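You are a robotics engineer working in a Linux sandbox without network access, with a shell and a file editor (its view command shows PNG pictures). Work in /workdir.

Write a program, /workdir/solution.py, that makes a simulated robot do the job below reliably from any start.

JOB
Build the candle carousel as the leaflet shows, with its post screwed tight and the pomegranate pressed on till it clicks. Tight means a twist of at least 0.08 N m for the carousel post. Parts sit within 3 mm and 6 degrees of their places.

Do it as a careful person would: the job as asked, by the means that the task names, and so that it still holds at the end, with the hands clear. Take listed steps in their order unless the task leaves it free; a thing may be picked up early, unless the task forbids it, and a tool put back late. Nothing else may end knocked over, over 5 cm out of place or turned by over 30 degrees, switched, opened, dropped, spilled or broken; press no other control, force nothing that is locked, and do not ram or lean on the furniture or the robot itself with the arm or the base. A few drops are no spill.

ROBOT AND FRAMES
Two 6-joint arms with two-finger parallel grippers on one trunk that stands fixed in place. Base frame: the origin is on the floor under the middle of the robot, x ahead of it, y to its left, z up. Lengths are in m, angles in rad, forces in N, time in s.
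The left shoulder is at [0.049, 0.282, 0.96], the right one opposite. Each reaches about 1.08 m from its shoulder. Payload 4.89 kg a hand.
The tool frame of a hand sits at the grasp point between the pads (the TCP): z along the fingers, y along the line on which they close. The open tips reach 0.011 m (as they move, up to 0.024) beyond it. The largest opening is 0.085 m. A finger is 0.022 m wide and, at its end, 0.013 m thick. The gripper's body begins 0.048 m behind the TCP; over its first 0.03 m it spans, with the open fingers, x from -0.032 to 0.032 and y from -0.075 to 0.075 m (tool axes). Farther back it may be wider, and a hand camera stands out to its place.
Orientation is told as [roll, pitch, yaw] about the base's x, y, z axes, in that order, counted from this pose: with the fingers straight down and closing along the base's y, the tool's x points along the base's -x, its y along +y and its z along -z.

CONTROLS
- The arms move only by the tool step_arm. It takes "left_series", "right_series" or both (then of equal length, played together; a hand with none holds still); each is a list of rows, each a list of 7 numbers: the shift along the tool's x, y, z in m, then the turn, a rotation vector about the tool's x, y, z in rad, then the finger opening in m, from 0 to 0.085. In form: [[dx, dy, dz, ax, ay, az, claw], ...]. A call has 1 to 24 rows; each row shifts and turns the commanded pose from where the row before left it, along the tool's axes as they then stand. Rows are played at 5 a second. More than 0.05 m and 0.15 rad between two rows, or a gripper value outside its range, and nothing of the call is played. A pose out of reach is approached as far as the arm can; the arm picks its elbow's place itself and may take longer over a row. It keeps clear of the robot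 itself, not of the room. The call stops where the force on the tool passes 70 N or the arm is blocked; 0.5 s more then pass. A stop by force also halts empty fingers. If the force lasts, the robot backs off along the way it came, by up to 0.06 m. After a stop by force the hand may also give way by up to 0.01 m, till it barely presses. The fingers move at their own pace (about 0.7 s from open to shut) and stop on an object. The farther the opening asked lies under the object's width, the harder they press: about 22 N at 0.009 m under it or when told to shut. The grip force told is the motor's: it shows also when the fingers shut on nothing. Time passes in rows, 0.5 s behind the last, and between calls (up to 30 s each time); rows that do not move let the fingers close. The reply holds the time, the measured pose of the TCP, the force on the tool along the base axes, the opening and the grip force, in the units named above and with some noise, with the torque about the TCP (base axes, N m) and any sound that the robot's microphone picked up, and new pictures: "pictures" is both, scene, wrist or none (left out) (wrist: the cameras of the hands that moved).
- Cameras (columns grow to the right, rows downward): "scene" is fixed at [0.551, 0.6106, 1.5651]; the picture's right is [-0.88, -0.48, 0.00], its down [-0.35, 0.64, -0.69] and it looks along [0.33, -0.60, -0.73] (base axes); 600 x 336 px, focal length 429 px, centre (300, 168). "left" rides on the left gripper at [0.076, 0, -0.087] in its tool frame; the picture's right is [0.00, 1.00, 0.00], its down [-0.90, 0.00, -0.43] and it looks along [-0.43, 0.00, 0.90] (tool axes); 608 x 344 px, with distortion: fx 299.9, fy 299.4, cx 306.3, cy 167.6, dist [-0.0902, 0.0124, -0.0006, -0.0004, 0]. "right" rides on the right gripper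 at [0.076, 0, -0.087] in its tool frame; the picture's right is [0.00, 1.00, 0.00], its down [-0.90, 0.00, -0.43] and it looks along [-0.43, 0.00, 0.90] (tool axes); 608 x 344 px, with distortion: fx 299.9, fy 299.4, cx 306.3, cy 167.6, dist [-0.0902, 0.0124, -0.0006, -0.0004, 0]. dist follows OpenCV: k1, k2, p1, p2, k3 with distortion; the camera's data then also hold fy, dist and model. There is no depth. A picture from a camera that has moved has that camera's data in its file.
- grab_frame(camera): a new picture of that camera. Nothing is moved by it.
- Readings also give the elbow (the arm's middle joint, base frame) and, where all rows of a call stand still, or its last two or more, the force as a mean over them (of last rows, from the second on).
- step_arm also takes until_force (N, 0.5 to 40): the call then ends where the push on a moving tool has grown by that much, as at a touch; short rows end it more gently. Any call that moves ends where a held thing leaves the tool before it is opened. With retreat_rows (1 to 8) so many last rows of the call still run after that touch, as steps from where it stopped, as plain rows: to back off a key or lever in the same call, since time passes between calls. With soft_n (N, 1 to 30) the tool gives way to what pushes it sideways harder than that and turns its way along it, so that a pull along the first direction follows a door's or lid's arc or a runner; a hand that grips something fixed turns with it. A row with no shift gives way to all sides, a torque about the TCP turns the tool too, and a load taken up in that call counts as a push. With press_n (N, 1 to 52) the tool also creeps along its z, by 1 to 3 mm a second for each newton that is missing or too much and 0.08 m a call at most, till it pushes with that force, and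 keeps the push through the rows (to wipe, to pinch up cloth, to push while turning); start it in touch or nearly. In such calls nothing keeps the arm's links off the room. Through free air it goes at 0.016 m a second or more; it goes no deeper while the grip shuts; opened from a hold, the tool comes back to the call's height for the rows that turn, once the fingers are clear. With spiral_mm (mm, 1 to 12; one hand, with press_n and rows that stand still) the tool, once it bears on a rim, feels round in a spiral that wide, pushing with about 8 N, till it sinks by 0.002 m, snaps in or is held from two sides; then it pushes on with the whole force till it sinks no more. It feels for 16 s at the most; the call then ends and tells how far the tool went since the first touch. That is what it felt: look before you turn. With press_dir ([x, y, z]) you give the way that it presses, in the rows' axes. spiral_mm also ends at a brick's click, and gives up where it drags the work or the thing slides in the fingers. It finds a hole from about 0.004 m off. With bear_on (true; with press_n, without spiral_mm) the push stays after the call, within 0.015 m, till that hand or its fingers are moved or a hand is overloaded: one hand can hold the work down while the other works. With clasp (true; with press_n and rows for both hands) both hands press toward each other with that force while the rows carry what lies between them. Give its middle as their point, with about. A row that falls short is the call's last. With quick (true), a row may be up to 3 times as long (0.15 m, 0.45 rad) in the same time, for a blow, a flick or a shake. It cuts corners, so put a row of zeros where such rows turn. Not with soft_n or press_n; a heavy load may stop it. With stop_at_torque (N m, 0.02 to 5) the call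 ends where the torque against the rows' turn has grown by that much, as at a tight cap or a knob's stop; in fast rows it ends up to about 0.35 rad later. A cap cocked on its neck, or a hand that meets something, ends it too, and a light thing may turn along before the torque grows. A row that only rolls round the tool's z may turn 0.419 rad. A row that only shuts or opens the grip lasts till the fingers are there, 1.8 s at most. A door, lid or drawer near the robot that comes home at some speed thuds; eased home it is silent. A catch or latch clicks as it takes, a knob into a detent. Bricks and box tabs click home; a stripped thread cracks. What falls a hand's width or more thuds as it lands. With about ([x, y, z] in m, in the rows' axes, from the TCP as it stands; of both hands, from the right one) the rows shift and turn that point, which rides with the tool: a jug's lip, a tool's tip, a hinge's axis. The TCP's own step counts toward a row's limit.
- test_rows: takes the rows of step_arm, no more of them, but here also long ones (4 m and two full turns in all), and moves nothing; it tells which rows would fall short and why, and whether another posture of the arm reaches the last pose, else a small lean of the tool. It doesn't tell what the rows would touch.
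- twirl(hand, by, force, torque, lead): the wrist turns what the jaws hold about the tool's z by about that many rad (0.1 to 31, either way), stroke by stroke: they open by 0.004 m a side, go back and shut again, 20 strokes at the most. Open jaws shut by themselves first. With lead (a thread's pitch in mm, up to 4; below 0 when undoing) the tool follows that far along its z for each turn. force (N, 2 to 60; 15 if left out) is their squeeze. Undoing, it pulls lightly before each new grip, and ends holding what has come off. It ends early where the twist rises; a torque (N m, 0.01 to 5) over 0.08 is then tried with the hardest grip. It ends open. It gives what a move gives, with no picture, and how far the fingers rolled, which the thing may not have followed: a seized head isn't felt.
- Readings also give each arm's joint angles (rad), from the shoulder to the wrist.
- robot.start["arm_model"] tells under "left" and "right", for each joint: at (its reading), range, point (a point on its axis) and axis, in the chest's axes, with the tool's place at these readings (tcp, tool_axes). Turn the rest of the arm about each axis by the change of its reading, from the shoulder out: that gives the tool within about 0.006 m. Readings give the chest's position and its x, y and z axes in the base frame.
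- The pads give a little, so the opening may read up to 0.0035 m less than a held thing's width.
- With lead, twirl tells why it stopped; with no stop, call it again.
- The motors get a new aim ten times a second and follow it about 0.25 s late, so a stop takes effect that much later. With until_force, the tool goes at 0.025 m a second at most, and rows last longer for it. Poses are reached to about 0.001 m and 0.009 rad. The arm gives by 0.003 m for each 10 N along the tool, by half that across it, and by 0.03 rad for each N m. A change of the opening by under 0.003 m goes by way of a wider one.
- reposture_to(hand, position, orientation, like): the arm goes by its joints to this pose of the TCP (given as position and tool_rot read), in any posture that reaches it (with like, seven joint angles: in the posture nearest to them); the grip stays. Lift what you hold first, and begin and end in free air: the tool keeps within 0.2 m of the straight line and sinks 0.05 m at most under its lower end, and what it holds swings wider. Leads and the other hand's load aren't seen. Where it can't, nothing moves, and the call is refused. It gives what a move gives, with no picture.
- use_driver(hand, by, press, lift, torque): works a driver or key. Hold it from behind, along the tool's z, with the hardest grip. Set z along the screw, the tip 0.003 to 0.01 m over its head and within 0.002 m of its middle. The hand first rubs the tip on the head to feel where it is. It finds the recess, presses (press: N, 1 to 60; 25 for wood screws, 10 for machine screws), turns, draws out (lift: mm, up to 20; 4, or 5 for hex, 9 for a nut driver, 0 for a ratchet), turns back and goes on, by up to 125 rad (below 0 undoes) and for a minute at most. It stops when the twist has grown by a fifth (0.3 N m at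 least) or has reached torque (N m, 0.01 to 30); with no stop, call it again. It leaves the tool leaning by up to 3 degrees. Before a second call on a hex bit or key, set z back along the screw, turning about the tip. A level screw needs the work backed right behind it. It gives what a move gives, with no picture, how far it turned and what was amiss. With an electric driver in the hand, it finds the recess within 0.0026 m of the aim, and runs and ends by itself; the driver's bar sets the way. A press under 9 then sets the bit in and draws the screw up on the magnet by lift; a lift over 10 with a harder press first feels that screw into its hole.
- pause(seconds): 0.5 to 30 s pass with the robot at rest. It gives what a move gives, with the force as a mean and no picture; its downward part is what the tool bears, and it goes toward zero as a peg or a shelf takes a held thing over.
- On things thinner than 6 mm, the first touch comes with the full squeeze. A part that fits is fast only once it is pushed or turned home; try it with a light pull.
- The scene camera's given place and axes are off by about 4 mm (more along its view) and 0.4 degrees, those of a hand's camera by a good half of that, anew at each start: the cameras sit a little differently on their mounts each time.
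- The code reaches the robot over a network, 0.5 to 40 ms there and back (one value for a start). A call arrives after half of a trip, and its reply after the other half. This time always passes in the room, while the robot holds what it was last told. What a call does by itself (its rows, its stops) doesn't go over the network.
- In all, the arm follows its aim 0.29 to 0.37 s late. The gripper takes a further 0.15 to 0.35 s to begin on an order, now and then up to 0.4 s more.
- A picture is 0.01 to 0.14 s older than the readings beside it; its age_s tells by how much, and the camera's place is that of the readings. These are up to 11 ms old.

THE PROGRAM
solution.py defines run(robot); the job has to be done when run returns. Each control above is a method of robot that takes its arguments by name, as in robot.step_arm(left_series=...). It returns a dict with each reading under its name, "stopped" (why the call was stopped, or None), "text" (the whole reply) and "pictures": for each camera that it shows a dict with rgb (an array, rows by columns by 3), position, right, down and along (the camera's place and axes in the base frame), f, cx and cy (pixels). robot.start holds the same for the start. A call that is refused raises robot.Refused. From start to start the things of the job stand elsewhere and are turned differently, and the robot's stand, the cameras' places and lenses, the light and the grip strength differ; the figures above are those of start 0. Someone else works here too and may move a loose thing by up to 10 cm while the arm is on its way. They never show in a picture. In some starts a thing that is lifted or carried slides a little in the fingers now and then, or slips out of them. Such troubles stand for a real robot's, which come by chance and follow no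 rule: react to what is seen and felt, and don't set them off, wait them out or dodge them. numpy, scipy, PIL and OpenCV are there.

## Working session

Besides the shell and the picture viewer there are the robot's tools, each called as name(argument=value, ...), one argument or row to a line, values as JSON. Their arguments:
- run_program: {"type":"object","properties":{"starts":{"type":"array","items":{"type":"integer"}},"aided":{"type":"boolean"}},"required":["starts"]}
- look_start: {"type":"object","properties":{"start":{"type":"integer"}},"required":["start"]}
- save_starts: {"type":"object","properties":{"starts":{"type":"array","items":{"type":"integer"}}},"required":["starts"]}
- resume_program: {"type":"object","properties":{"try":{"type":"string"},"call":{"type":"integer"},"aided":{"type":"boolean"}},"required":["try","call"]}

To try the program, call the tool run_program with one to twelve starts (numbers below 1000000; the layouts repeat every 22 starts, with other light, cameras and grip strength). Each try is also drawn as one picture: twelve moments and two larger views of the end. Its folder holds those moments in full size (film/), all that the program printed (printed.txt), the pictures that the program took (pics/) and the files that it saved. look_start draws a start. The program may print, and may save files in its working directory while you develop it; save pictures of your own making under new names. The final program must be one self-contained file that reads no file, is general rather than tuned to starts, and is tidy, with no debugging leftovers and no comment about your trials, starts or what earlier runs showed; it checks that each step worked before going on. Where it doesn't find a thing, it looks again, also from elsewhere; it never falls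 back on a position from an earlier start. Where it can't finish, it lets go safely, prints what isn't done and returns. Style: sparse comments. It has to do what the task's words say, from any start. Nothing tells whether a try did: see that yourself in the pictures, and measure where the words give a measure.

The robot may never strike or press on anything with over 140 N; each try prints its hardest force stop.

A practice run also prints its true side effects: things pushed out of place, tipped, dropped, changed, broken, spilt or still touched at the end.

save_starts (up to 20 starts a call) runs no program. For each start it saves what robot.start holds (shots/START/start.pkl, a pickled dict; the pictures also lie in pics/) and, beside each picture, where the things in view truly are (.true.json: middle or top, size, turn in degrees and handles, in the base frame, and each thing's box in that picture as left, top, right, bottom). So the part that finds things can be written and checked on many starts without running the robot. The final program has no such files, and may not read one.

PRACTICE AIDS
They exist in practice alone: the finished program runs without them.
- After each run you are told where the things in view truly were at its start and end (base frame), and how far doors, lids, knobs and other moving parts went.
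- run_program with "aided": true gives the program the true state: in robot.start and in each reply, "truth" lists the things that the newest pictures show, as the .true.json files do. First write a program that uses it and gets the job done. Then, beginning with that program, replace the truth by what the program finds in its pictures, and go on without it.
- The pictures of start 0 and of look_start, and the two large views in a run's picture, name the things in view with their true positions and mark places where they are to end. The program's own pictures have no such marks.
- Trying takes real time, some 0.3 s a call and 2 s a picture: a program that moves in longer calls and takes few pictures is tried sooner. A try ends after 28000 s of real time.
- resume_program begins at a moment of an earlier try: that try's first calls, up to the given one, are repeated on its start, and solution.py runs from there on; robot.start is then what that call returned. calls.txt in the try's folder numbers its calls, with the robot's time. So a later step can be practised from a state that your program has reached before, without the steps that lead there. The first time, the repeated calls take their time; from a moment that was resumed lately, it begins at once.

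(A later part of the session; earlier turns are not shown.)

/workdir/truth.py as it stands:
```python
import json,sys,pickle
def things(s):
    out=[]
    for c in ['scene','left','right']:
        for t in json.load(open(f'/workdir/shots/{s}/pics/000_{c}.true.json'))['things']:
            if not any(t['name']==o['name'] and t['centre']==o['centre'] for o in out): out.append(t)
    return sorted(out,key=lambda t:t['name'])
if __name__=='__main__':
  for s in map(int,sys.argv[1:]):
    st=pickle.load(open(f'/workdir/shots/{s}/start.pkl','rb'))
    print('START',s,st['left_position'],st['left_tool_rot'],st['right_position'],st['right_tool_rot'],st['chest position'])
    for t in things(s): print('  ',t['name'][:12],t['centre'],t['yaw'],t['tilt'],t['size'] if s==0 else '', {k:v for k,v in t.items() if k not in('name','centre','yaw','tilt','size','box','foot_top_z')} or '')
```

```bash
cd /workdir; python3 truth.py 11 12 13 14 15 16 17 18 19 20 21 22 23 | grep -v "carousel pos"; python3 -c "
import cv2,numpy as np
ims=[cv2.imread(f'shots/{i}/pics/000_scene.png') for i in range(11,23)]
cv2.imwrite('v2.png',np.vstack([np.hstack(ims[i:i+3]) for i in range(0,12,3)]))
"
```

```text
START 11 [0.6913, 0.3667, 1.0159] [0.0, 0.0, 0.0] [0.6247, -0.2777, 1.0081] [0.0, 0.0, 0.0] [0.0001, -0.0002, 0.96]
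   carousel boa [0.785, 0.03, 0.746] -90.0 0  
   marble carou [0.73, 0.03, 0.753] -90.0 0  
   melon vane [0.654, 0.347, 0.743] 1.0 23  
   melon vane [0.878, 0.396, 0.743] -166.0 23  
   melon vane [0.855, 0.22, 0.748] 56.0 27  
   melon vane [0.635, -0.211, 0.748] -98.0 27  
   melon vane [0.786, -0.234, 0.748] 144.0 27  
   melon vane [0.61, -0.102, 0.742] 56.0 43  
   pomegranate  [0.815, -0.083, 0.765] -177.0 0  
   red tealight [0.798, 0.35, 0.751] 86.0 0  
   red tealight [0.742, 0.353, 0.751] -79.0 0  
   red tealight [0.874, -0.319, 0.751] 114.0 0  
   red tealight [1.04, -0.264, 0.742] -74.0 0  
   slotted wood [0.966, 0.311, 0.744] -6.0 10  
START 12 [0.5312, 0.1787, 1.0901] [0.0, 0.0, 0.0] [0.5161, -0.295, 1.019] [0.0, 0.0, 0.0] [-0.0001, -0.0001, 0.9599]
   marble carou [0.73, -0.07, 0.753] -90.0 0  
   melon vane [0.813, 0.081, 0.748] -19.0 27  
   melon vane [0.772, 0.242, 0.748] -42.0 27  
   melon vane [0.883, 0.279, 0.747] 163.0 17  
   melon vane [0.662, -0.352, 0.748] 7.0 27  
   melon vane [0.875, -0.433, 0.743] 16.0 8  
   melon vane [0.849, -0.249, 0.748] 58.0 27  
   pomegranate  [0.847, -0.052, 0.765] -140.0 0  
   red tealight [0.657, 0.232, 0.751] 147.0 0  
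   red tealight [0.807, 0.152, 0.751] 90.0 0  
   red tealight [0.679, -0.201, 0.751] 173.0 0  
   red tealight [0.771, -0.193, 0.751] -10.0 0  
   slotted wood [0.906, 0.033, 0.748] 48.0 0  
START 13 [0.6043, 0.2117, 0.9857] [0.0, 0.0, 0.0] [0.6033, -0.2581, 1.0267] [0.0, 0.0, 0.0] [-0.0001, 0.0001, 0.9601]
   carousel boa [0.785, 0.03, 0.746] -90.0 0  
   marble carou [0.73, 0.03, 0.753] -90.0 0  
   melon vane [0.742, 0.267, 0.748] 177.0 27  
   melon vane [0.741, 0.343, 0.748] 2.0 27  
   melon vane [0.92, 0.109, 0.748] 106.0 27  
   melon vane [0.704, -0.102, 0.748] 9.0 27  
   melon vane [0.752, -0.279, 0.748] 2.0 27  
   melon vane [0.852, -0.281, 0.748] 169.0 27  
   pomegranate  [0.618, -0.162, 0.756] -134.0 0  
   red tealight [0.667, 0.174, 0.751] -3.0 0  
   red tealight [0.931, 0.387, 0.749] 98.0 27  
   red tealight [0.982, -0.278, 0.742] 91.0 0  
   red tealight [0.931, -0.189, 0.751] -115.0 0  
   slotted wood [0.865, -0.061, 0.748] 125.0 0  
START 14 [0.6005, 0.1853, 1.0125] [0.0, 0.0, 0.0] [0.5274, -0.1897, 1.0746] [0.0, 0.0, 0.0] [-0.0001, 0.0, 0.9601]
   carousel boa [0.785, 0.03, 0.746] -90.0 0  
   marble carou [0.73, 0.03, 0.753] -90.0 0  
   melon vane [0.709, 0.354, 0.743] -112.0 23  
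   melon vane [0.745, 0.246, 0.759] 90.0 4  
   melon vane [0.798, 0.344, 0.748] -178.0 27  
   melon vane [0.635, -0.121, 0.747] -116.0 18  
   melon vane [0.762, -0.29, 0.748] 6.0 27  
   melon vane [0.819, -0.092, 0.748] -176.0 27  
   pomegranate  [0.702, 0.175, 0.765] 19.0 0  
   red tealight [0.893, -0.029, 0.751] 4.0 0  
   red tealight [0.911, 0.342, 0.751] 157.0 0  
   red tealight [1.003, -0.243, 0.742] 98.0 0  
   red tealight [0.855, -0.189, 0.751] -114.0 0  
   slotted wood [0.899, 0.107, 0.748] -104.0 0  
START 15 [0.5375, 0.1589, 0.9947] [0.0, 0.0, 0.0] [0.614, -0.3624, 1.0068] [0.0, 0.0, 0.0] [0.0001, 0.0001, 0.96]
   carousel boa [0.835, -0.02, 0.746] -90.0 0  
   marble carou [0.78, -0.02, 0.753] -90.0 0  
   melon vane [0.68, 0.156, 0.743] -71.0 23  
   melon vane [0.826, 0.324, 0.744] 96.0 32  
   melon vane [0.918, 0.156, 0.748] -172.0 27  
   melon vane [0.724, -0.273, 0.748] 88.0 27  
   melon vane [0.795, -0.236, 0.759] -90.0 4  
   melon vane [0.86, -0.236, 0.759] -90.0 4  
   pomegranate  [0.828, -0.343, 0.765] 139.0 0  
   red tealight [0.765, 0.21, 0.751] -50.0 0  
   red tealight [0.691, 0.274, 0.751] -51.0 0  
   red tealight [0.959, -0.266, 0.751] -141.0 0  
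   red tealight [0.965, -0.349, 0.751] -8.0 0  
   slotted wood [1.033, 0.317, 0.739] 141.0 0  
START 16 [0.6081, 0.1818, 1.0242] [0.0, 0.0, 0.0] [0.6865, -0.4112, 1.0077] [0.0, 0.0, 0.0] [0.0, 0.0001, 0.9601]
   carousel boa [0.785, -0.07, 0.746] -90.0 0  
   marble carou [0.73, -0.07, 0.753] -90.0 0  
   melon vane [0.767, 0.238, 0.748] -5.0 27  
   melon vane [0.885, 0.23, 0.748] -86.0 27  
   melon vane [0.72, 0.081, 0.754] 5.0 6  
   melon vane [0.633, -0.354, 0.743] 49.0 23  
   melon vane [0.77, -0.399, 0.743] 48.0 23  
   melon vane [0.694, -0.191, 0.748] 3.0 27  
   pomegranate  [1.038, -0.352, 0.756] 47.0 0  
   red tealight [0.953, 0.28, 0.747] -109.0 19  
   red tealight [0.9, -0.121, 0.751] 64.0 0  
   red tealight [0.899, -0.413, 0.751] 13.0 0  
   red tealight [0.876, -0.189, 0.751] -8.0 0  
   slotted wood [0.893, 0.016, 0.748] -81.0 0  
START 17 [0.5937, 0.2775, 1.0275] [0.0, 0.0, 0.0] [0.5159, -0.2193, 1.0479] [0.0, 0.0, 0.0] [-0.0, 0.0002, 0.9599]
   carousel boa [0.785, 0.03, 0.746] -90.0 0  
   marble carou [0.73, 0.03, 0.753] -90.0 0  
   melon vane [0.694, 0.328, 0.748] 19.0 27  
   melon vane [0.92, 0.377, 0.743] -141.0 23  
   melon vane [0.81, 0.246, 0.759] 90.0 4  
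   melon vane [0.745, -0.305, 0.746] -149.0 41  
   melon vane [0.745, -0.186, 0.759] -90.0 4  
   melon vane [0.823, -0.165, 0.757] 72.0 3  
   pomegranate  [0.842, -0.313, 0.765] -74.0 0  
   red tealight [0.808, 0.144, 0.751] -16.0 0  
   red tealight [0.816, 0.328, 0.751] -8.0 0  
   red tealight [0.662, -0.099, 0.751] 173.0 0  
   red tealight [0.95, -0.325, 0.747] 143.0 21  
   slotted wood [0.73, 0.154, 0.748] -106.0 0  
START 18 [0.6188, 0.2625, 1.0645] [0.0, 0.0, 0.0] [0.6836, -0.3841, 1.0184] [-0.002, 0.0, 0.0] [0.0002, 0.0001, 0.9598]
   carousel boa [0.785, 0.03, 0.746] -90.0 0  
   marble carou [0.73, 0.03, 0.753] -90.0 0  
   melon vane [0.745, 0.343, 0.748] -156.0 27  
   melon vane [0.652, 0.162, 0.748] -100.0 27  
   melon vane [0.971, 0.357, 0.741] -130.0 37  
   melon vane [0.648, -0.177, 0.749] -4.0 6  
   melon vane [0.991, -0.239, 0.739] 123.0 27  
   melon vane [0.861, -0.168, 0.748] 51.0 27  
   pomegranate  [0.83, -0.268, 0.765] -48.0 0  
   red tealight [0.777, 0.165, 0.751] -52.0 0  
   red tealight [0.874, -0.045, 0.751] 81.0 0  
   red tealight [0.698, -0.089, 0.751] 72.0 0  
   red tealight [0.709, -0.264, 0.751] 34.0 0  
   slotted wood [0.892, 0.102, 0.748] -15.0 0  
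START 19 [0.5898, 0.2004, 0.9907] [0.0, 0.0, 0.0] [0.6401, -0.3644, 1.0306] [-0.004, -0.002, 0.0] [0.0001, -0.0001, 0.96]
   carousel boa [0.785, -0.02, 0.746] -90.0 0  
   marble carou [0.73, -0.02, 0.753] -90.0 0  
   melon vane [0.814, 0.27, 0.748] 98.0 27  
   melon vane [0.85, -0.087, 0.748] -97.0 27  
   melon vane [0.746, 0.101, 0.748] -176.0 27  
   melon vane [0.68, -0.236, 0.759] -90.0 4  
   melon vane [0.706, -0.32, 0.748] 178.0 27  
   melon vane [0.814, -0.247, 0.754] 62.0 9  
   pomegranate  [0.632, -0.163, 0.765] 139.0 0  
   red tealight [0.674, 0.275, 0.751] 33.0 0  
   red tealight [0.931, 0.198, 0.751] 118.0 0  
   red tealight [0.811, -0.353, 0.751] 176.0 0  
   red tealight [0.95, -0.323, 0.748] 51.0 22  
   slotted wood [0.95, 0.305, 0.746] -133.0 15  
START 20 [0.5298, 0.1832, 1.0195] [0.0, 0.0, 0.0] [0.7242, -0.3239, 1.0076] [0.0, 0.0, 0.0] [-0.0, -0.0001, 0.9599]
   carousel boa [0.785, -0.02, 0.746] -90.0 0  
   marble carou [0.73, -0.02, 0.753] -90.0 0  
   melon vane [0.625, 0.123, 0.743] 52.0 23  
   melon vane [0.909, 0.344, 0.743] -111.0 23  
   melon vane [0.853, 0.104, 0.748] -165.0 27  
   melon vane [0.8, -0.363, 0.743] 14.0 23  
   melon vane [0.907, -0.195, 0.748] 146.0 27  
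   melon vane [0.81, -0.236, 0.759] -90.0 4  
   pomegranate  [0.617, 0.042, 0.756] -94.0 0  
   red tealight [0.89, 0.228, 0.751] 4.0 0  
   red tealight [0.711, 0.241, 0.751] 66.0 0  
   red tealight [0.899, -0.06, 0.751] -1.0 0  
   red tealight [0.696, -0.296, 0.751] 139.0 0  
   slotted wood [0.987, 0.277, 0.739] 74.0 0  
START 21 [0.5302, 0.1813, 1.0719] [0.0, 0.0, 0.0] [0.5507, -0.2305, 1.0156] [0.0, 0.0, 0.0] [0.0001, 0.0001, 0.96]
   carousel boa [0.746, -0.06, 0.746] -45.0 0  
   marble carou [0.707, -0.099, 0.753] -45.0 0  
   melon vane [0.47, 0.119, 0.748] -82.0 27  
   melon vane [0.565, 0.065, 0.759] 135.0 4  
   melon vane [0.611, 0.111, 0.759] 135.0 4  
   melon vane [0.977, -0.25, 0.748] -133.0 27  
   melon vane [0.85, -0.309, 0.748] -12.0 27  
   melon vane [0.916, -0.196, 0.759] -45.0 4  
   pomegranate  [0.794, -0.021, 0.765] -178.0 0  
   red tealight [0.562, 0.262, 0.748] -12.0 25  
   red tealight [0.549, -0.078, 0.751] 125.0 0  
   red tealight [0.918, -0.101, 0.751] 128.0 0  
   red tealight [0.858, -0.058, 0.751] -152.0 0  
   slotted wood [0.695, 0.315, 0.739] -131.0 0  
START 22 [0.6116, 0.1817, 1.0238] [0.0, 0.0, 0.0] [0.5033, -0.2468, 1.0595] [0.0, 0.0, 0.0] [-0.0001, 0.0001, 0.9601]
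   carousel boa [0.835, -0.02, 0.746] -90.0 0  
   marble carou [0.78, -0.02, 0.753] -90.0 0  
   melon vane [0.708, 0.122, 0.748] -76.0 27  
   melon vane [0.748, 0.231, 0.748] -46.0 27  
   melon vane [1.035, 0.288, 0.739] 114.0 27  
   melon vane [0.967, -0.292, 0.743] 172.0 23  
   melon vane [0.743, -0.346, 0.748] 21.0 27  
   melon vane [0.965, -0.212, 0.743] 169.0 23  
   pomegranate  [0.801, 0.099, 0.765] -85.0 0  
   red tealight [0.936, 0.156, 0.751] 103.0 0  
   red tealight [0.881, 0.261, 0.751] 13.0 0  
   red tealight [0.883, -0.153, 0.751] 9.0 0  
   red tealight [0.843, -0.327, 0.751] 16.0 0  
   slotted wood [0.908, 0.068, 0.748] 21.0 0  
START 23 [0.5199, 0.2089, 1.0801] [0.0, 0.0, 0.0] [0.6937, -0.2407, 1.0043] [0.0, 0.0, 0.0] [-0.0001, 0.0001, 0.9601]
   carousel boa [0.785, 0.03, 0.746] -90.0 0  
   marble carou [0.73, 0.03, 0.753] -90.0 0  
   melon vane [0.921, 0.214, 0.745] -2.0 29  
   melon vane [0.728, 0.149, 0.748] -2.0 27  
   melon vane [0.81, 0.246, 0.759] 90.0 4  
   melon vane [0.642, -0.112, 0.755] -62.0 11  
   melon vane [0.745, -0.186, 0.759] -90.0 4  
   melon vane [0.775, -0.292, 0.748] -23.0 27  
   pomegranate  [0.899, -0.141, 0.765] 80.0 0  
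   red tealight [0.902, 0.375, 0.751] -27.0 0  
   red tealight [0.837, 0.339, 0.751] 58.0 0  
   red tealight [0.668, -0.226, 0.751] 129.0 0  
   red tealight [0.753, -0.099, 0.751] 67.0 0  
   slotted wood [0.914, 0.132, 0.748] -85.0 0  
```

View /workdir/v2.png

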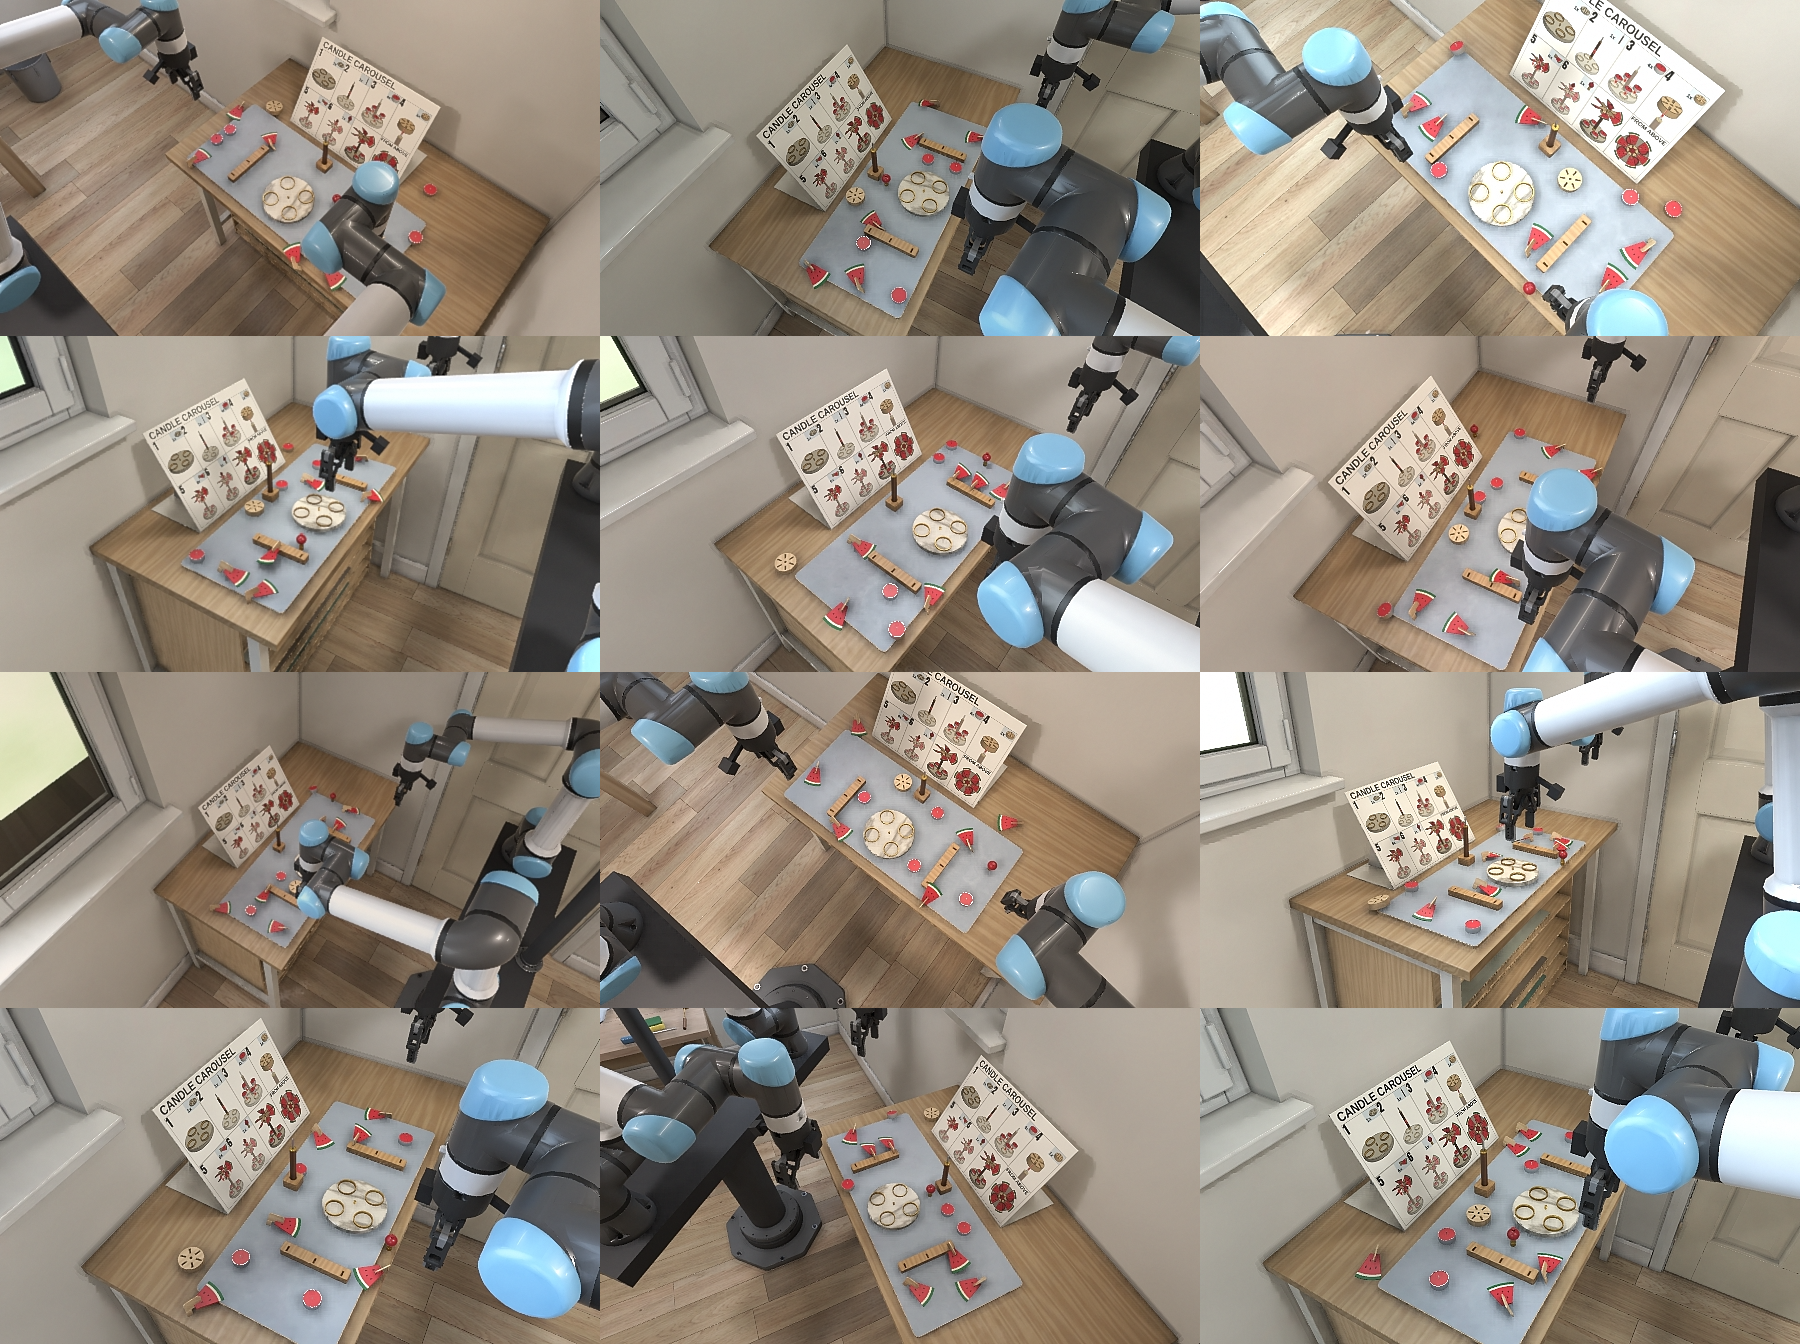

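```bash
cd /workdir; mkdir -p ex; cat > ex/lib.py <<'E'
import numpy as np, pickle, time, json
from scipy.spatial.transform import Rotation as Rot
R0=np.diag([-1.,1,-1])
def rpy(r,p,y): return Rot.from_euler('xyz',[r,p,y]).as_matrix()@R0
def unit(v): v=np.asarray(v,float); return v/np.linalg.norm(v)
CAMP=np.array([0.076,0,-0.087])
CAMR=np.array([[0,1,0],[-0.9026,0,-0.4305],[-0.4305,0,0.9026]]).T
class Bot:
    def __init__(s,robot):
        s.r=robot; s.last=robot.start; s.grip={h:min(0.085,robot.start[h+'_gripper_width']) for h in('left','right')}; s.log=[]
    def pose(s,h): return np.array(s.last[h+'_position']), rpy(*s.last[h+'_tool_rot'])
    def upd(s,o):
        s.last={**s.last,**o}; return o
    def rows(s,h,p,R,g=None,step=0.045,astep=0.14,frm=None):
        p0,Ra=frm or s.pose(h); g=s.grip[h] if g is None else g
        rv=Rot.from_matrix(Ra.T@R).as_rotvec(); d=np.array(p)-p0
        n=int(max(1,np.ceil(np.linalg.norm(d)/step),np.ceil(np.linalg.norm(rv)/astep)))
        out=[]
        for i in range(n):
            Ri=Ra@Rot.from_rotvec(rv*i/n).as_matrix()
            out.append([*map(float,Ri.T@d/n),*map(float,rv/n),float(g)])
        return out
    def move(s,h,p,R=None,g=None,step=0.045,astep=0.14,**k):
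        if R is None: R=s.pose(h)[1]
        rows=s.rows(h,p,R,g,step,astep)
        if g is not None: s.grip[h]=g
        for i in range(0,len(rows),24):
            o=s.upd(s.r.step_arm(**{h+'_series':rows[i:i+24]},**k))
            if o['stopped']: print('STOP',o['stopped']); break
        q,Q=s.pose(h)
        print(h,'->',np.round(p,4),'err',np.round((q-p)*1000,1),np.round(Rot.from_matrix(Q@R.T).as_rotvec(),3),'F',o[h+'_contact_force'],'w',o[h+'_gripper_width'],'t',o['time'])
        return o
    def claw(s,h,g):
        s.grip[h]=g
        o=s.upd(s.r.step_arm(**{h+'_series':[[0,0,0,0,0,0,g]]}))
        print(h,'claw',g,'w',o[h+'_gripper_width'],'f',o[h+'_gripper_force'],o[h+'_contact_force']); return o
    def snap(s,c,tag=''):
        o=s.upd(s.r.grab_frame(camera=c)); pic=o['pictures'][c]
        s.log.append(dict(tag=tag,cam=c,pic=pic,read={k:v for k,v in s.last.items() if k not in('pictures','arm_model','text')}))
        return pic
    def save(s): pickle.dump(s.log,open('log.pkl','wb'))
    def look(s,h,target,dist,yaw,pitch=0,roll=0,tag='',off=-0.15):
        R=rpy(roll,pitch,yaw); C=R@CAMR
        d=unit(C[:,2]+off*C[:,1]); p=np.array(target)-d*dist-R@CAMP
        s.move(h,p,R); return s.snap(h,tag)
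E
cat > ex/e1.py <<'E'
def run(robot):
    import os,sys
    print(os.getcwd(),os.listdir('.'),sys.version,os.cpu_count(), os.path.exists('/workdir/ex/lib.py'))
    print([m for m in dir(robot) if not m.startswith('_')])
    print(robot.start.get('truth'))
    b=Bot(robot)
    b.move('left',[0.65,0.3,1.1],g=0.085)
    print(b.last['text'])
    for y in (0.1,-0.0,-0.12):
        b.look('left',[1.1,y,0.85],0.3,0,-0.6,tag='leaf',off=-0.1)
    print(b.last['text'])
    b.move('left',[0.8,0.2,1.05],rpy(0,0,0))
    b.look('left',[0.748,0.231,0.748],0.16,0,0,tag='vane')
    b.look('left',[0.748,0.231,0.748],0.16,0,0.44,tag='vane')
    b.look('left',[0.748,0.231,0.748],0.16,-0.8,-0.4,tag='vane')
    b.look('left',[0.748,0.231,0.748],0.16,-1.6,-0.4,tag='vane')
    b.look('left',[0.748,0.231,0.748],0.16,-2.4,-0.4,tag='vane')
    b.look('left',[0.748,0.231,0.748],0.18,0,0,tag='vane')
    b.look('left',[0.748,0.231,0.748],0.16,0.8,-0.4,tag='vane')
    b.move('left',[0.75,0.2,1.0],rpy(0,0,0))
    b.look('left',[0.908,0.08,0.757],0.16,0,0,tag='hub')
    b.look('left',[0.801,0.099,0.765],0.16,0,-0.5,tag='fin')
    b.move('left',[0.75,0.1,1.0],rpy(0,0,0))
    b.look('left',[0.78,-0.02,0.76],0.18,0,-0.2,tag='foot')
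    b.look('left',[0.945,-0.02,0.84],0.2,0,-0.7,tag='post')
    print(robot.test_rows(left_series=[[0,0,-0.1,0,0,0,0.08],[0,0,0,0,0,3,0.08],[0,0,0,0,0,3,0.08],[0,0,0.6,0,0,0,0.08]]))
    b.save()
E
cat ex/lib.py ex/e1.py > solution.py
```

```text
(no output)
```

run_program(
  starts=[0],
  aided=true,
)

```text
start 0: the program ran to its end; ended at 41 s after 33 calls; force stops 0; side effects: none; picture: runs/004_start0/film.png
truly, at the start (base frame, m): red tealight middle [0.936, 0.156, 0.751], turned 103.0 degrees; red tealight middle [0.881, 0.261, 0.751], turned 13.0 degrees; red tealight middle [0.883, -0.153, 0.751], turned 9.0 degrees; red tealight middle [0.843, -0.327, 0.751], turned 16.0 degrees; slotted wooden hub middle [0.908, 0.068, 0.748], turned 21.0 degrees; melon vane middle [0.708, 0.122, 0.748], turned -76.0 degrees; melon vane middle [0.748, 0.231, 0.748], turned -46.0 degrees; melon vane middle [1.035, 0.288, 0.739], turned 114.0 degrees; melon vane middle [0.967, -0.292, 0.743], turned 172.0 degrees; melon vane middle [0.743, -0.346, 0.748], turned 21.0 degrees; melon vane middle [0.965, -0.212, 0.743], turned 169.0 degrees; carousel post middle [0.945, -0.02, 0.817], turned 0.0 degrees; pomegranate finial middle [0.801, 0.099, 0.765], turned -85.0 degrees
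truly, at the end (base frame, m): red tealight middle [0.936, 0.156, 0.751], turned 103.0 degrees; red tealight middle [0.881, 0.261, 0.751], turned 13.0 degrees; red tealight middle [0.883, -0.153, 0.751], turned 9.0 degrees; red tealight middle [0.843, -0.327, 0.751], turned 16.0 degrees; slotted wooden hub middle [0.908, 0.068, 0.748], turned 21.0 degrees; melon vane middle [0.708, 0.122, 0.748], turned -76.0 degrees; melon vane middle [0.748, 0.231, 0.748], turned -46.0 degrees; melon vane middle [1.035, 0.288, 0.739], turned 114.0 degrees; melon vane middle [0.967, -0.292, 0.743], turned 172.0 degrees; melon vane middle [0.743, -0.346, 0.748], turned 21.0 degrees; melon vane middle [0.965, -0.212, 0.743], turned 169.0 degrees; carousel post middle [0.945, -0.02, 0.817], turned 0.0 degrees; pomegranate finial middle [0.86, 0.047, 0.751], turned 175.0 degrees; carousel board middle [0.835, -0.02, 0.746], turned -90.0 degrees; marble carousel foot middle [0.78, -0.02, 0.753], turned -90.0 degrees; carousel leaflet middle [1.129, -0.031, 0.863], turned -91.0 degrees
 3, 4 (row 3: joint 6 at its end (1 is at the shoulder); short by 0.001 m and 2.601 rad; no clear posture reaches the last pose from here)', 'truth': [{'name': 'red tealight', 'centre': [0.936, 0.156, 0.751], 'size': [0.038, 0.038, 0.024], 'yaw': 103.0, 'tilt': 0, 'foot_top_z': [0.739, 0.763]}, {'name': 'red tealight', 'centre': [0.881, 0.261, 0.751], 'size': [0.038, 0.038, 0.024], 'yaw': 13.0, 'tilt': 0, 'foot_top_z': [0.739, 0.763]}, {'name': 'red tealight', 'centre': [0.883, -0.153, 0.751], 'size': [0.038, 0.038, 0.024], 'yaw': 9.0, 'tilt': 0, 'foot_top_z': [0.739, 0.763]}, {'name': 'red tealight', 'centre': [0.843, -0.327, 0.751], 'size': [0.038, 0.038, 0.024], 'yaw': 16.0, 'tilt': 0, 'foot_top_z': [0.739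, 0.763]}, {'name': 'slotted wooden hub', 'centre': [0.908, 0.068, 0.748], 'size': [0.056, 0.056, 0.018], 'yaw': 21.0, 'tilt': 0, 'foot_top_z': [0.739, 0.757]}, {'name': 'melon vane', 'centre': [0.708, 0.122, 0.748], 'size': [0.078, 0.052, 0.033], 'yaw': -76.0, 'tilt': 27, 'foot_top_z': [0.714, 0.782]}, {'name': 'melon vane', 'centre': [0.748, 0.231, 0.748], 'size': [0.078, 0.052, 0.033], 'yaw': -46.0, 'tilt': 27, 'foot_top_z': [0.714, 0.782]}, {'name': 'melon vane', 'centre': [1.035, 0.288, 0.739], 'size': [0.078, 0.052, 0.033], 'yaw': 114.0, 'tilt': 27, 'foot_top_z': [0.705, 0.773]}, {'name': 'melon vane', 'centre': [0.967, -0.292, 0.743], 'size': [0.078, 0.052, 0.033], 'yaw': 172.0, 'tilt': 23, 'foot_top_z': [0.714, 0.772]}, {'name': 'melon vane', 'centre': [0.743, -0.346, 0.748], 'size': [0.078, 0.052, 0.033], 'yaw': 21.0, 'tilt': 27, 'foot_top_z': [0.714, 0.782]}, {'name': 'melon vane', 'centre': [0.965, -0.212, 0.743], 'size': [0.078, 0.052, 0.033], 'yaw': 169.0, 'tilt': 23, 'foot_top_z': [0.714, 0.772]}, {'name': 'carousel post', 'centre': [0.945, -0.02, 0.817], 'size': [0.016, 0.016, 0.156], 'yaw': 0.0, 'tilt': 0, 'foot_top_z': [0.739, 0.895]}, {'name': 'pomegranate finial', 'centre': [0.86, 0.047, 0.751], 'size': [0.028, 0.028, 0.052], 'yaw': 175.0, 'tilt': 77, 'foot_top_z': [0.731, 0.772]}, {'name': 'carousel board', 'centre': [0.835, -0.02, 0.746], 'size': [0.7, 0.31, 0.033], 'yaw': -90.0, 'tilt': 0, 'foot_top_z': [0.73, 0.763]}, {'name': 'marble carousel foot', 'centre': [0.78, -0.02, 0.753], 'size': [0.154, 0.154, 0.029], 'yaw': -90.0, 'tilt': 0, 'foot_top_z': [0.739, 0.768]}, {'name': 'carousel leaflet', 'centre': [1.129, -0.031, 0.863], 'size': [0.42, 0.193, 0.265], 'yaw': -91.0, 'tilt': 0, 'foot_top_z': [0.73, 0.995]}], 'pictures': {}}
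```

```bash
cd /workdir; ls -R runs/004_start0 | head -80; cut -c1-400 runs/004_start0/printed.txt; head -5 runs/004_start0/calls.txt
```

```text
runs/004_start0:
calls.txt
film
film.png
log.pkl
pics
printed.txt
solution.py

runs/004_start0/film:
00_0s.png
01_6s.png
02_6s.png
03_12s.png
04_18s.png
05_18s.png
06_27s.png
07_27s.png
08_34s.png
09_39s.png
10_39s.png
11_41s.png

runs/004_start0/pics:
000_left.json
000_left.png
000_right.json
000_right.png
000_scene.json
000_scene.png
003_left.json
003_left.png
006_left.json
006_left.png
008_left.json
008_left.png
012_left.json
012_left.png
014_left.json
014_left.png
017_left.json
017_left.png
019_left.json
019_left.png
021_left.json
021_left.png
024_left.json
024_left.png
026_left.json
026_left.png
030_left.json
030_left.png
032_left.json
032_left.png
036_left.json
036_left.png
038_left.json
038_left.png
/workdir/runs/004_start0 ['.link', 'solution.py', 'printed.txt', 'pics'] 3.13.15 (main, Aug  5 2026, 12:25:43) [GCC 15.3.0] 2 True
['Refused', 'start']
[{'name': 'red tealight', 'centre': [0.936, 0.156, 0.751], 'size': [0.038, 0.038, 0.024], 'yaw': 103.0, 'tilt': 0, 'foot_top_z': [0.739, 0.763]}, {'name': 'red tealight', 'centre': [0.881, 0.261, 0.751], 'size': [0.038, 0.038, 0.024], 'yaw': 13.0, 'tilt': 0, 'foot_top_z': [0.739, 0.763]}, {'name': 'red tealight', 'centre': [0.883, -0.153, 0.751], 'size': [0.038, 0.038, 0.024], 'yaw': 9.0, 'tilt': 
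left -> [0.65 0.3  1.1 ] err [-1.2  0.8  0.9] [-0.002  0.     0.   ] F [-0.4, 0.2, -0.5] w 0.0852 t 1.5
time: 1.5
left_position: [0.6488, 0.3008, 1.1009]
left_tool_rot: [-0.002, 0.0, 0.0]
left_contact_force: [-0.4, 0.2, -0.5]
left_ft_torque: [-0.01, 0.0, 0.05]
left_gripper_width: 0.0852
left_gripper_force: 0.1
left_joint angles: [-0.026, 0.225, 0.0, 1.424, 1.649, 1.569, -0.026]
left_elbow: [0.1544, 0.4156, 1.3685]
right_position: [0.611, -0.3484, 1.0818]
right_tool_rot: [0.0, 0.0, 0.0]
right_contact_force: [-0.2, -0.2, 0.3]
right_ft_torque: [0.0, -0.02, 0.01]
right_gripper_width: 0.0854
right_gripper_force: 0.0
right_joint angles: [-0.113, 0.122, 0.0, 1.599, 1.719, 1.571, -0.113]
right_elbow: [0.1132, -0.4201, 1.3813]
left joints allow a turn about the tool's z of: [2.967, -2.967]
chest position: [0.0001, -0.0001, 0.96]
chest axes: [[1.0, 0.0, 0.0], [0.0, 1.0, 0.0], [0.0, 0.0, 1.0]]
left -> [0.9686 0.1    0.9967] err [ 0.1  1.5 -0.2] [-0.     0.003  0.003] F [0.0, 0.2, 0.2] w 0.0852 t 4.9
left -> [ 0.9686 -0.      0.9967] err [ 0.7  0.7 -0.4] [ 0.004 -0.004  0.003] F [-0.3, -0.4, -1.7] w 0.0852 t 6.2
left -> [ 0.9686 -0.12    0.9967] err [-0.6 90.8 -1.7] [ 0.003 -0.005 -0.007] F [-0.6, -0.3, -1.1] w 0.0852 t 7.2
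taken
left -> [0.8  0.2  1.05] err [-2.2 -1.5 -2.5] [-0.005 -0.009 -0.   ] F [0.1, 0.1, 0.5] w 0.0852 t 9.5
left -> [0.7773 0.231  0.814 ] err [-1.8 -0.9  2.7] [ 0.004  0.011 -0.   ] F [0.3, -0.8, -0.2] w 0.0852 t 12.3
left -> [0.8026 0.231  0.7953] err [ 0.5 -0.1 -0.3] [-0.002 -0.002 -0.001] F [-0.3, 0.2, 0.1] w 0.0852 t 14.7
left -> [0.7489 0.2301 0.8202] err [ 1.6 -0.3 -1.4] [-0.001 -0.003  0.003] F [0.1, 0.3, 0.3] w 0.0852 t 18.2
left -> [0.748  0.2297 0.8202] err [-0.4 -0.5  0.4] [-0.003  0.    -0.001] F [0.1, 0.3, 0.0] w 0.0852 t 20.3
left -> [0.7471 0.2301 0.8202] err [-0.6  0.9  0.3] [-0.    -0.003  0.001] F [0.8, -0.6, 0.8] w 0.0852 t 22.2
left -> [0.7715 0.231  0.8332] err [ 1.  -0.4 -0.3] [-0.     0.003  0.002] F [0.0, 0.4, -0.5] w 0.0852 t 26.6
left -> [0.7489 0.2319 0.8202] err [-0.3  0.3 -0.2] [ 0.002  0.002 -0.002] F [0.5, 0.9, 0.3] w 0.0852 t 28.7
left -> [0.75 0.2  1.  ] err [-0.8  1.7  0.4] [0.004 0.    0.002] F [0.1, 0.1, 0.4] w 0.0852 t 30.9
left -> [0.9373 0.08   0.823 ] err [-20.1  10.5  19.3] [-0.004 -0.004 -0.004] F [0.0, -0.7, 0.0] w 0.0852 t 34.0
left -> [0.7951 0.099  0.837 ] err [ 0.8  1.  -1. ] [ 0.002 -0.003  0.001] F [-0.1, 0.3, -0.4] w 0.0852 t 35.9
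left -> [0.75 0.1  1.  ] err [2.2 1.5 1. ] [-0.005  0.002  0.002] F [-0.7, -0.7, -1.4] w 0.0852 t 37.4
left -> [ 0.7861 -0.02    0.8481] err [-1.5 -3.6 -0.8] [0.004 0.006 0.003] F [-0.3, 0.8, -0.5] w 0.0852 t 39.1
left -> [ 0.8913 -0.02    0.9311] err [-1.   0.9 -0. ] [-0.002  0.002 -0.002] F [-0.5, -0.4, 0.6] w 0.0852 t 40.8
{'stopped': None, 'text': 'left hand would fall short: row 3, 4 (row 3: joint 6 at its end (1 is at the shoulder); short by 0.001 m and 2.601 rad; no clear posture reaches the last pose from here)', 'left hand would fall short': 'row 3, 4 (row 3: joint 6 at its end (1 is at the shoulder); short by 0.001 m and 2.601 rad; no clear posture reaches the last pose from here)', 'truth': [{'name': 'red te
1 1.5 s step_arm
2 4.9 s step_arm
3 4.9 s grab_frame
4 6.2 s step_arm
5 6.3 s grab_frame
```

View /workdir/runs/004_start0/film.png

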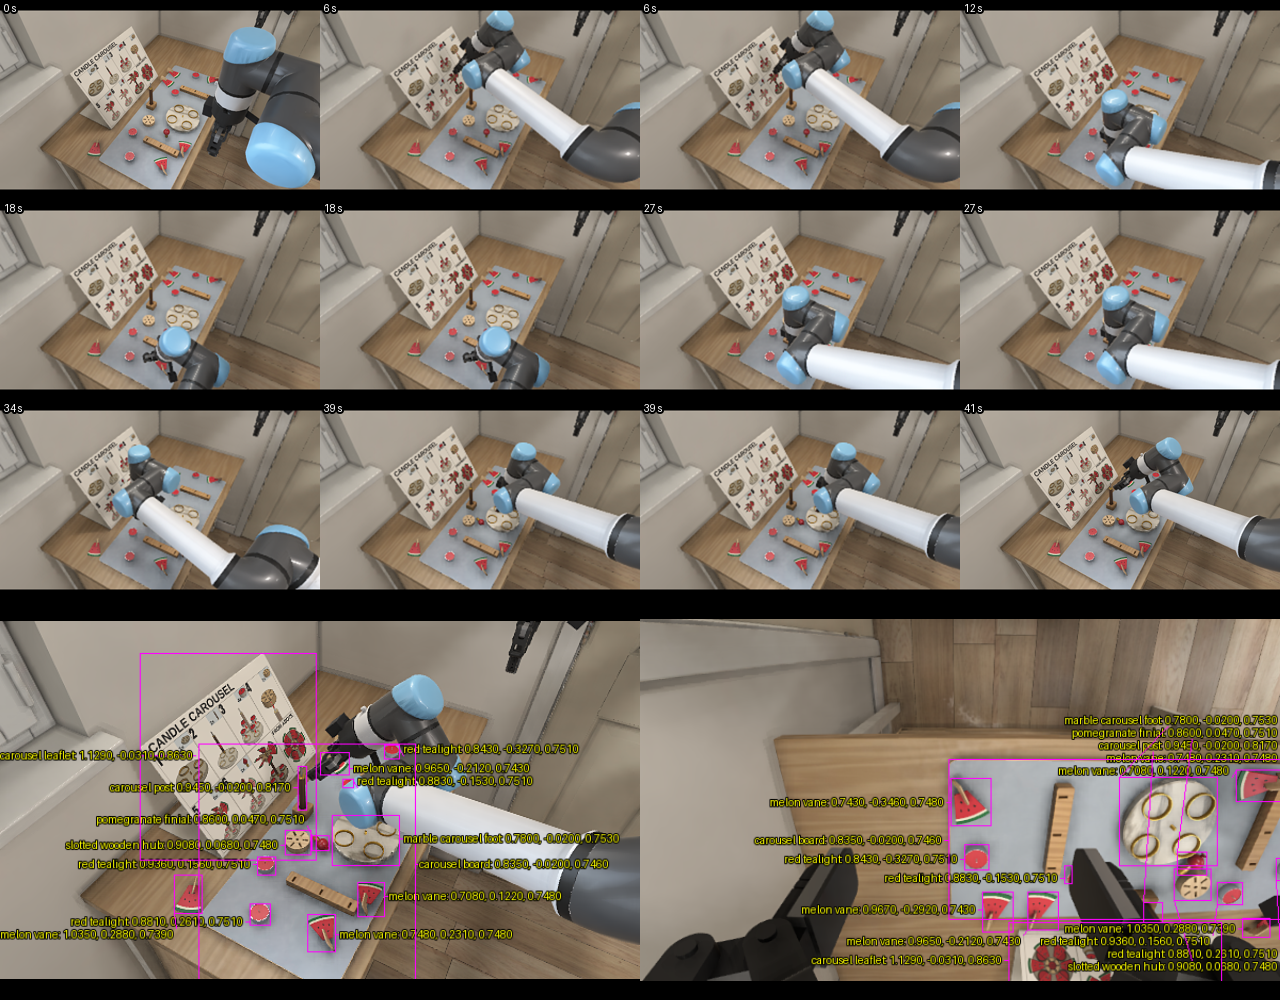

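```bash
cd /workdir; cat > mont.py <<'E'
import sys,cv2,numpy as np
def mont(ims,out,cols=2,scale=1.0,labels=None):
    ims=[cv2.resize(i,None,fx=scale,fy=scale,interpolation=cv2.INTER_CUBIC if scale>1 else cv2.INTER_AREA) for i in ims]
    h=max(i.shape[0] for i in ims); w=max(i.shape[1] for i in ims)
    rows=(len(ims)+cols-1)//cols; M=np.zeros((rows*h,cols*w,3),np.uint8)
    for k,i in enumerate(ims):
        y,x=k//cols*h,k%cols*w; M[y:y+i.shape[0],x:x+i.shape[1]]=i
        if labels: cv2.putText(M,str(labels[k]),(x+3,y+14),0,0.5,(0,255,255),1)
    cv2.imwrite(out,M)
if __name__=='__main__':
    mont([cv2.imread(f) for f in sys.argv[4:]],sys.argv[1],int(sys.argv[2]),float(sys.argv[3]),[f.split('/')[-1][:-4] for f in sys.argv[4:]])
E
P=runs/004_start0/pics; python3 mont.py v.png 1 2 $P/003_left.png $P/006_left.png; python3 mont.py v2.png 3 1 $P/0{12,14,17,19,21,24,26,30,32,36,38}_left.png
```

```text
(no output)
```

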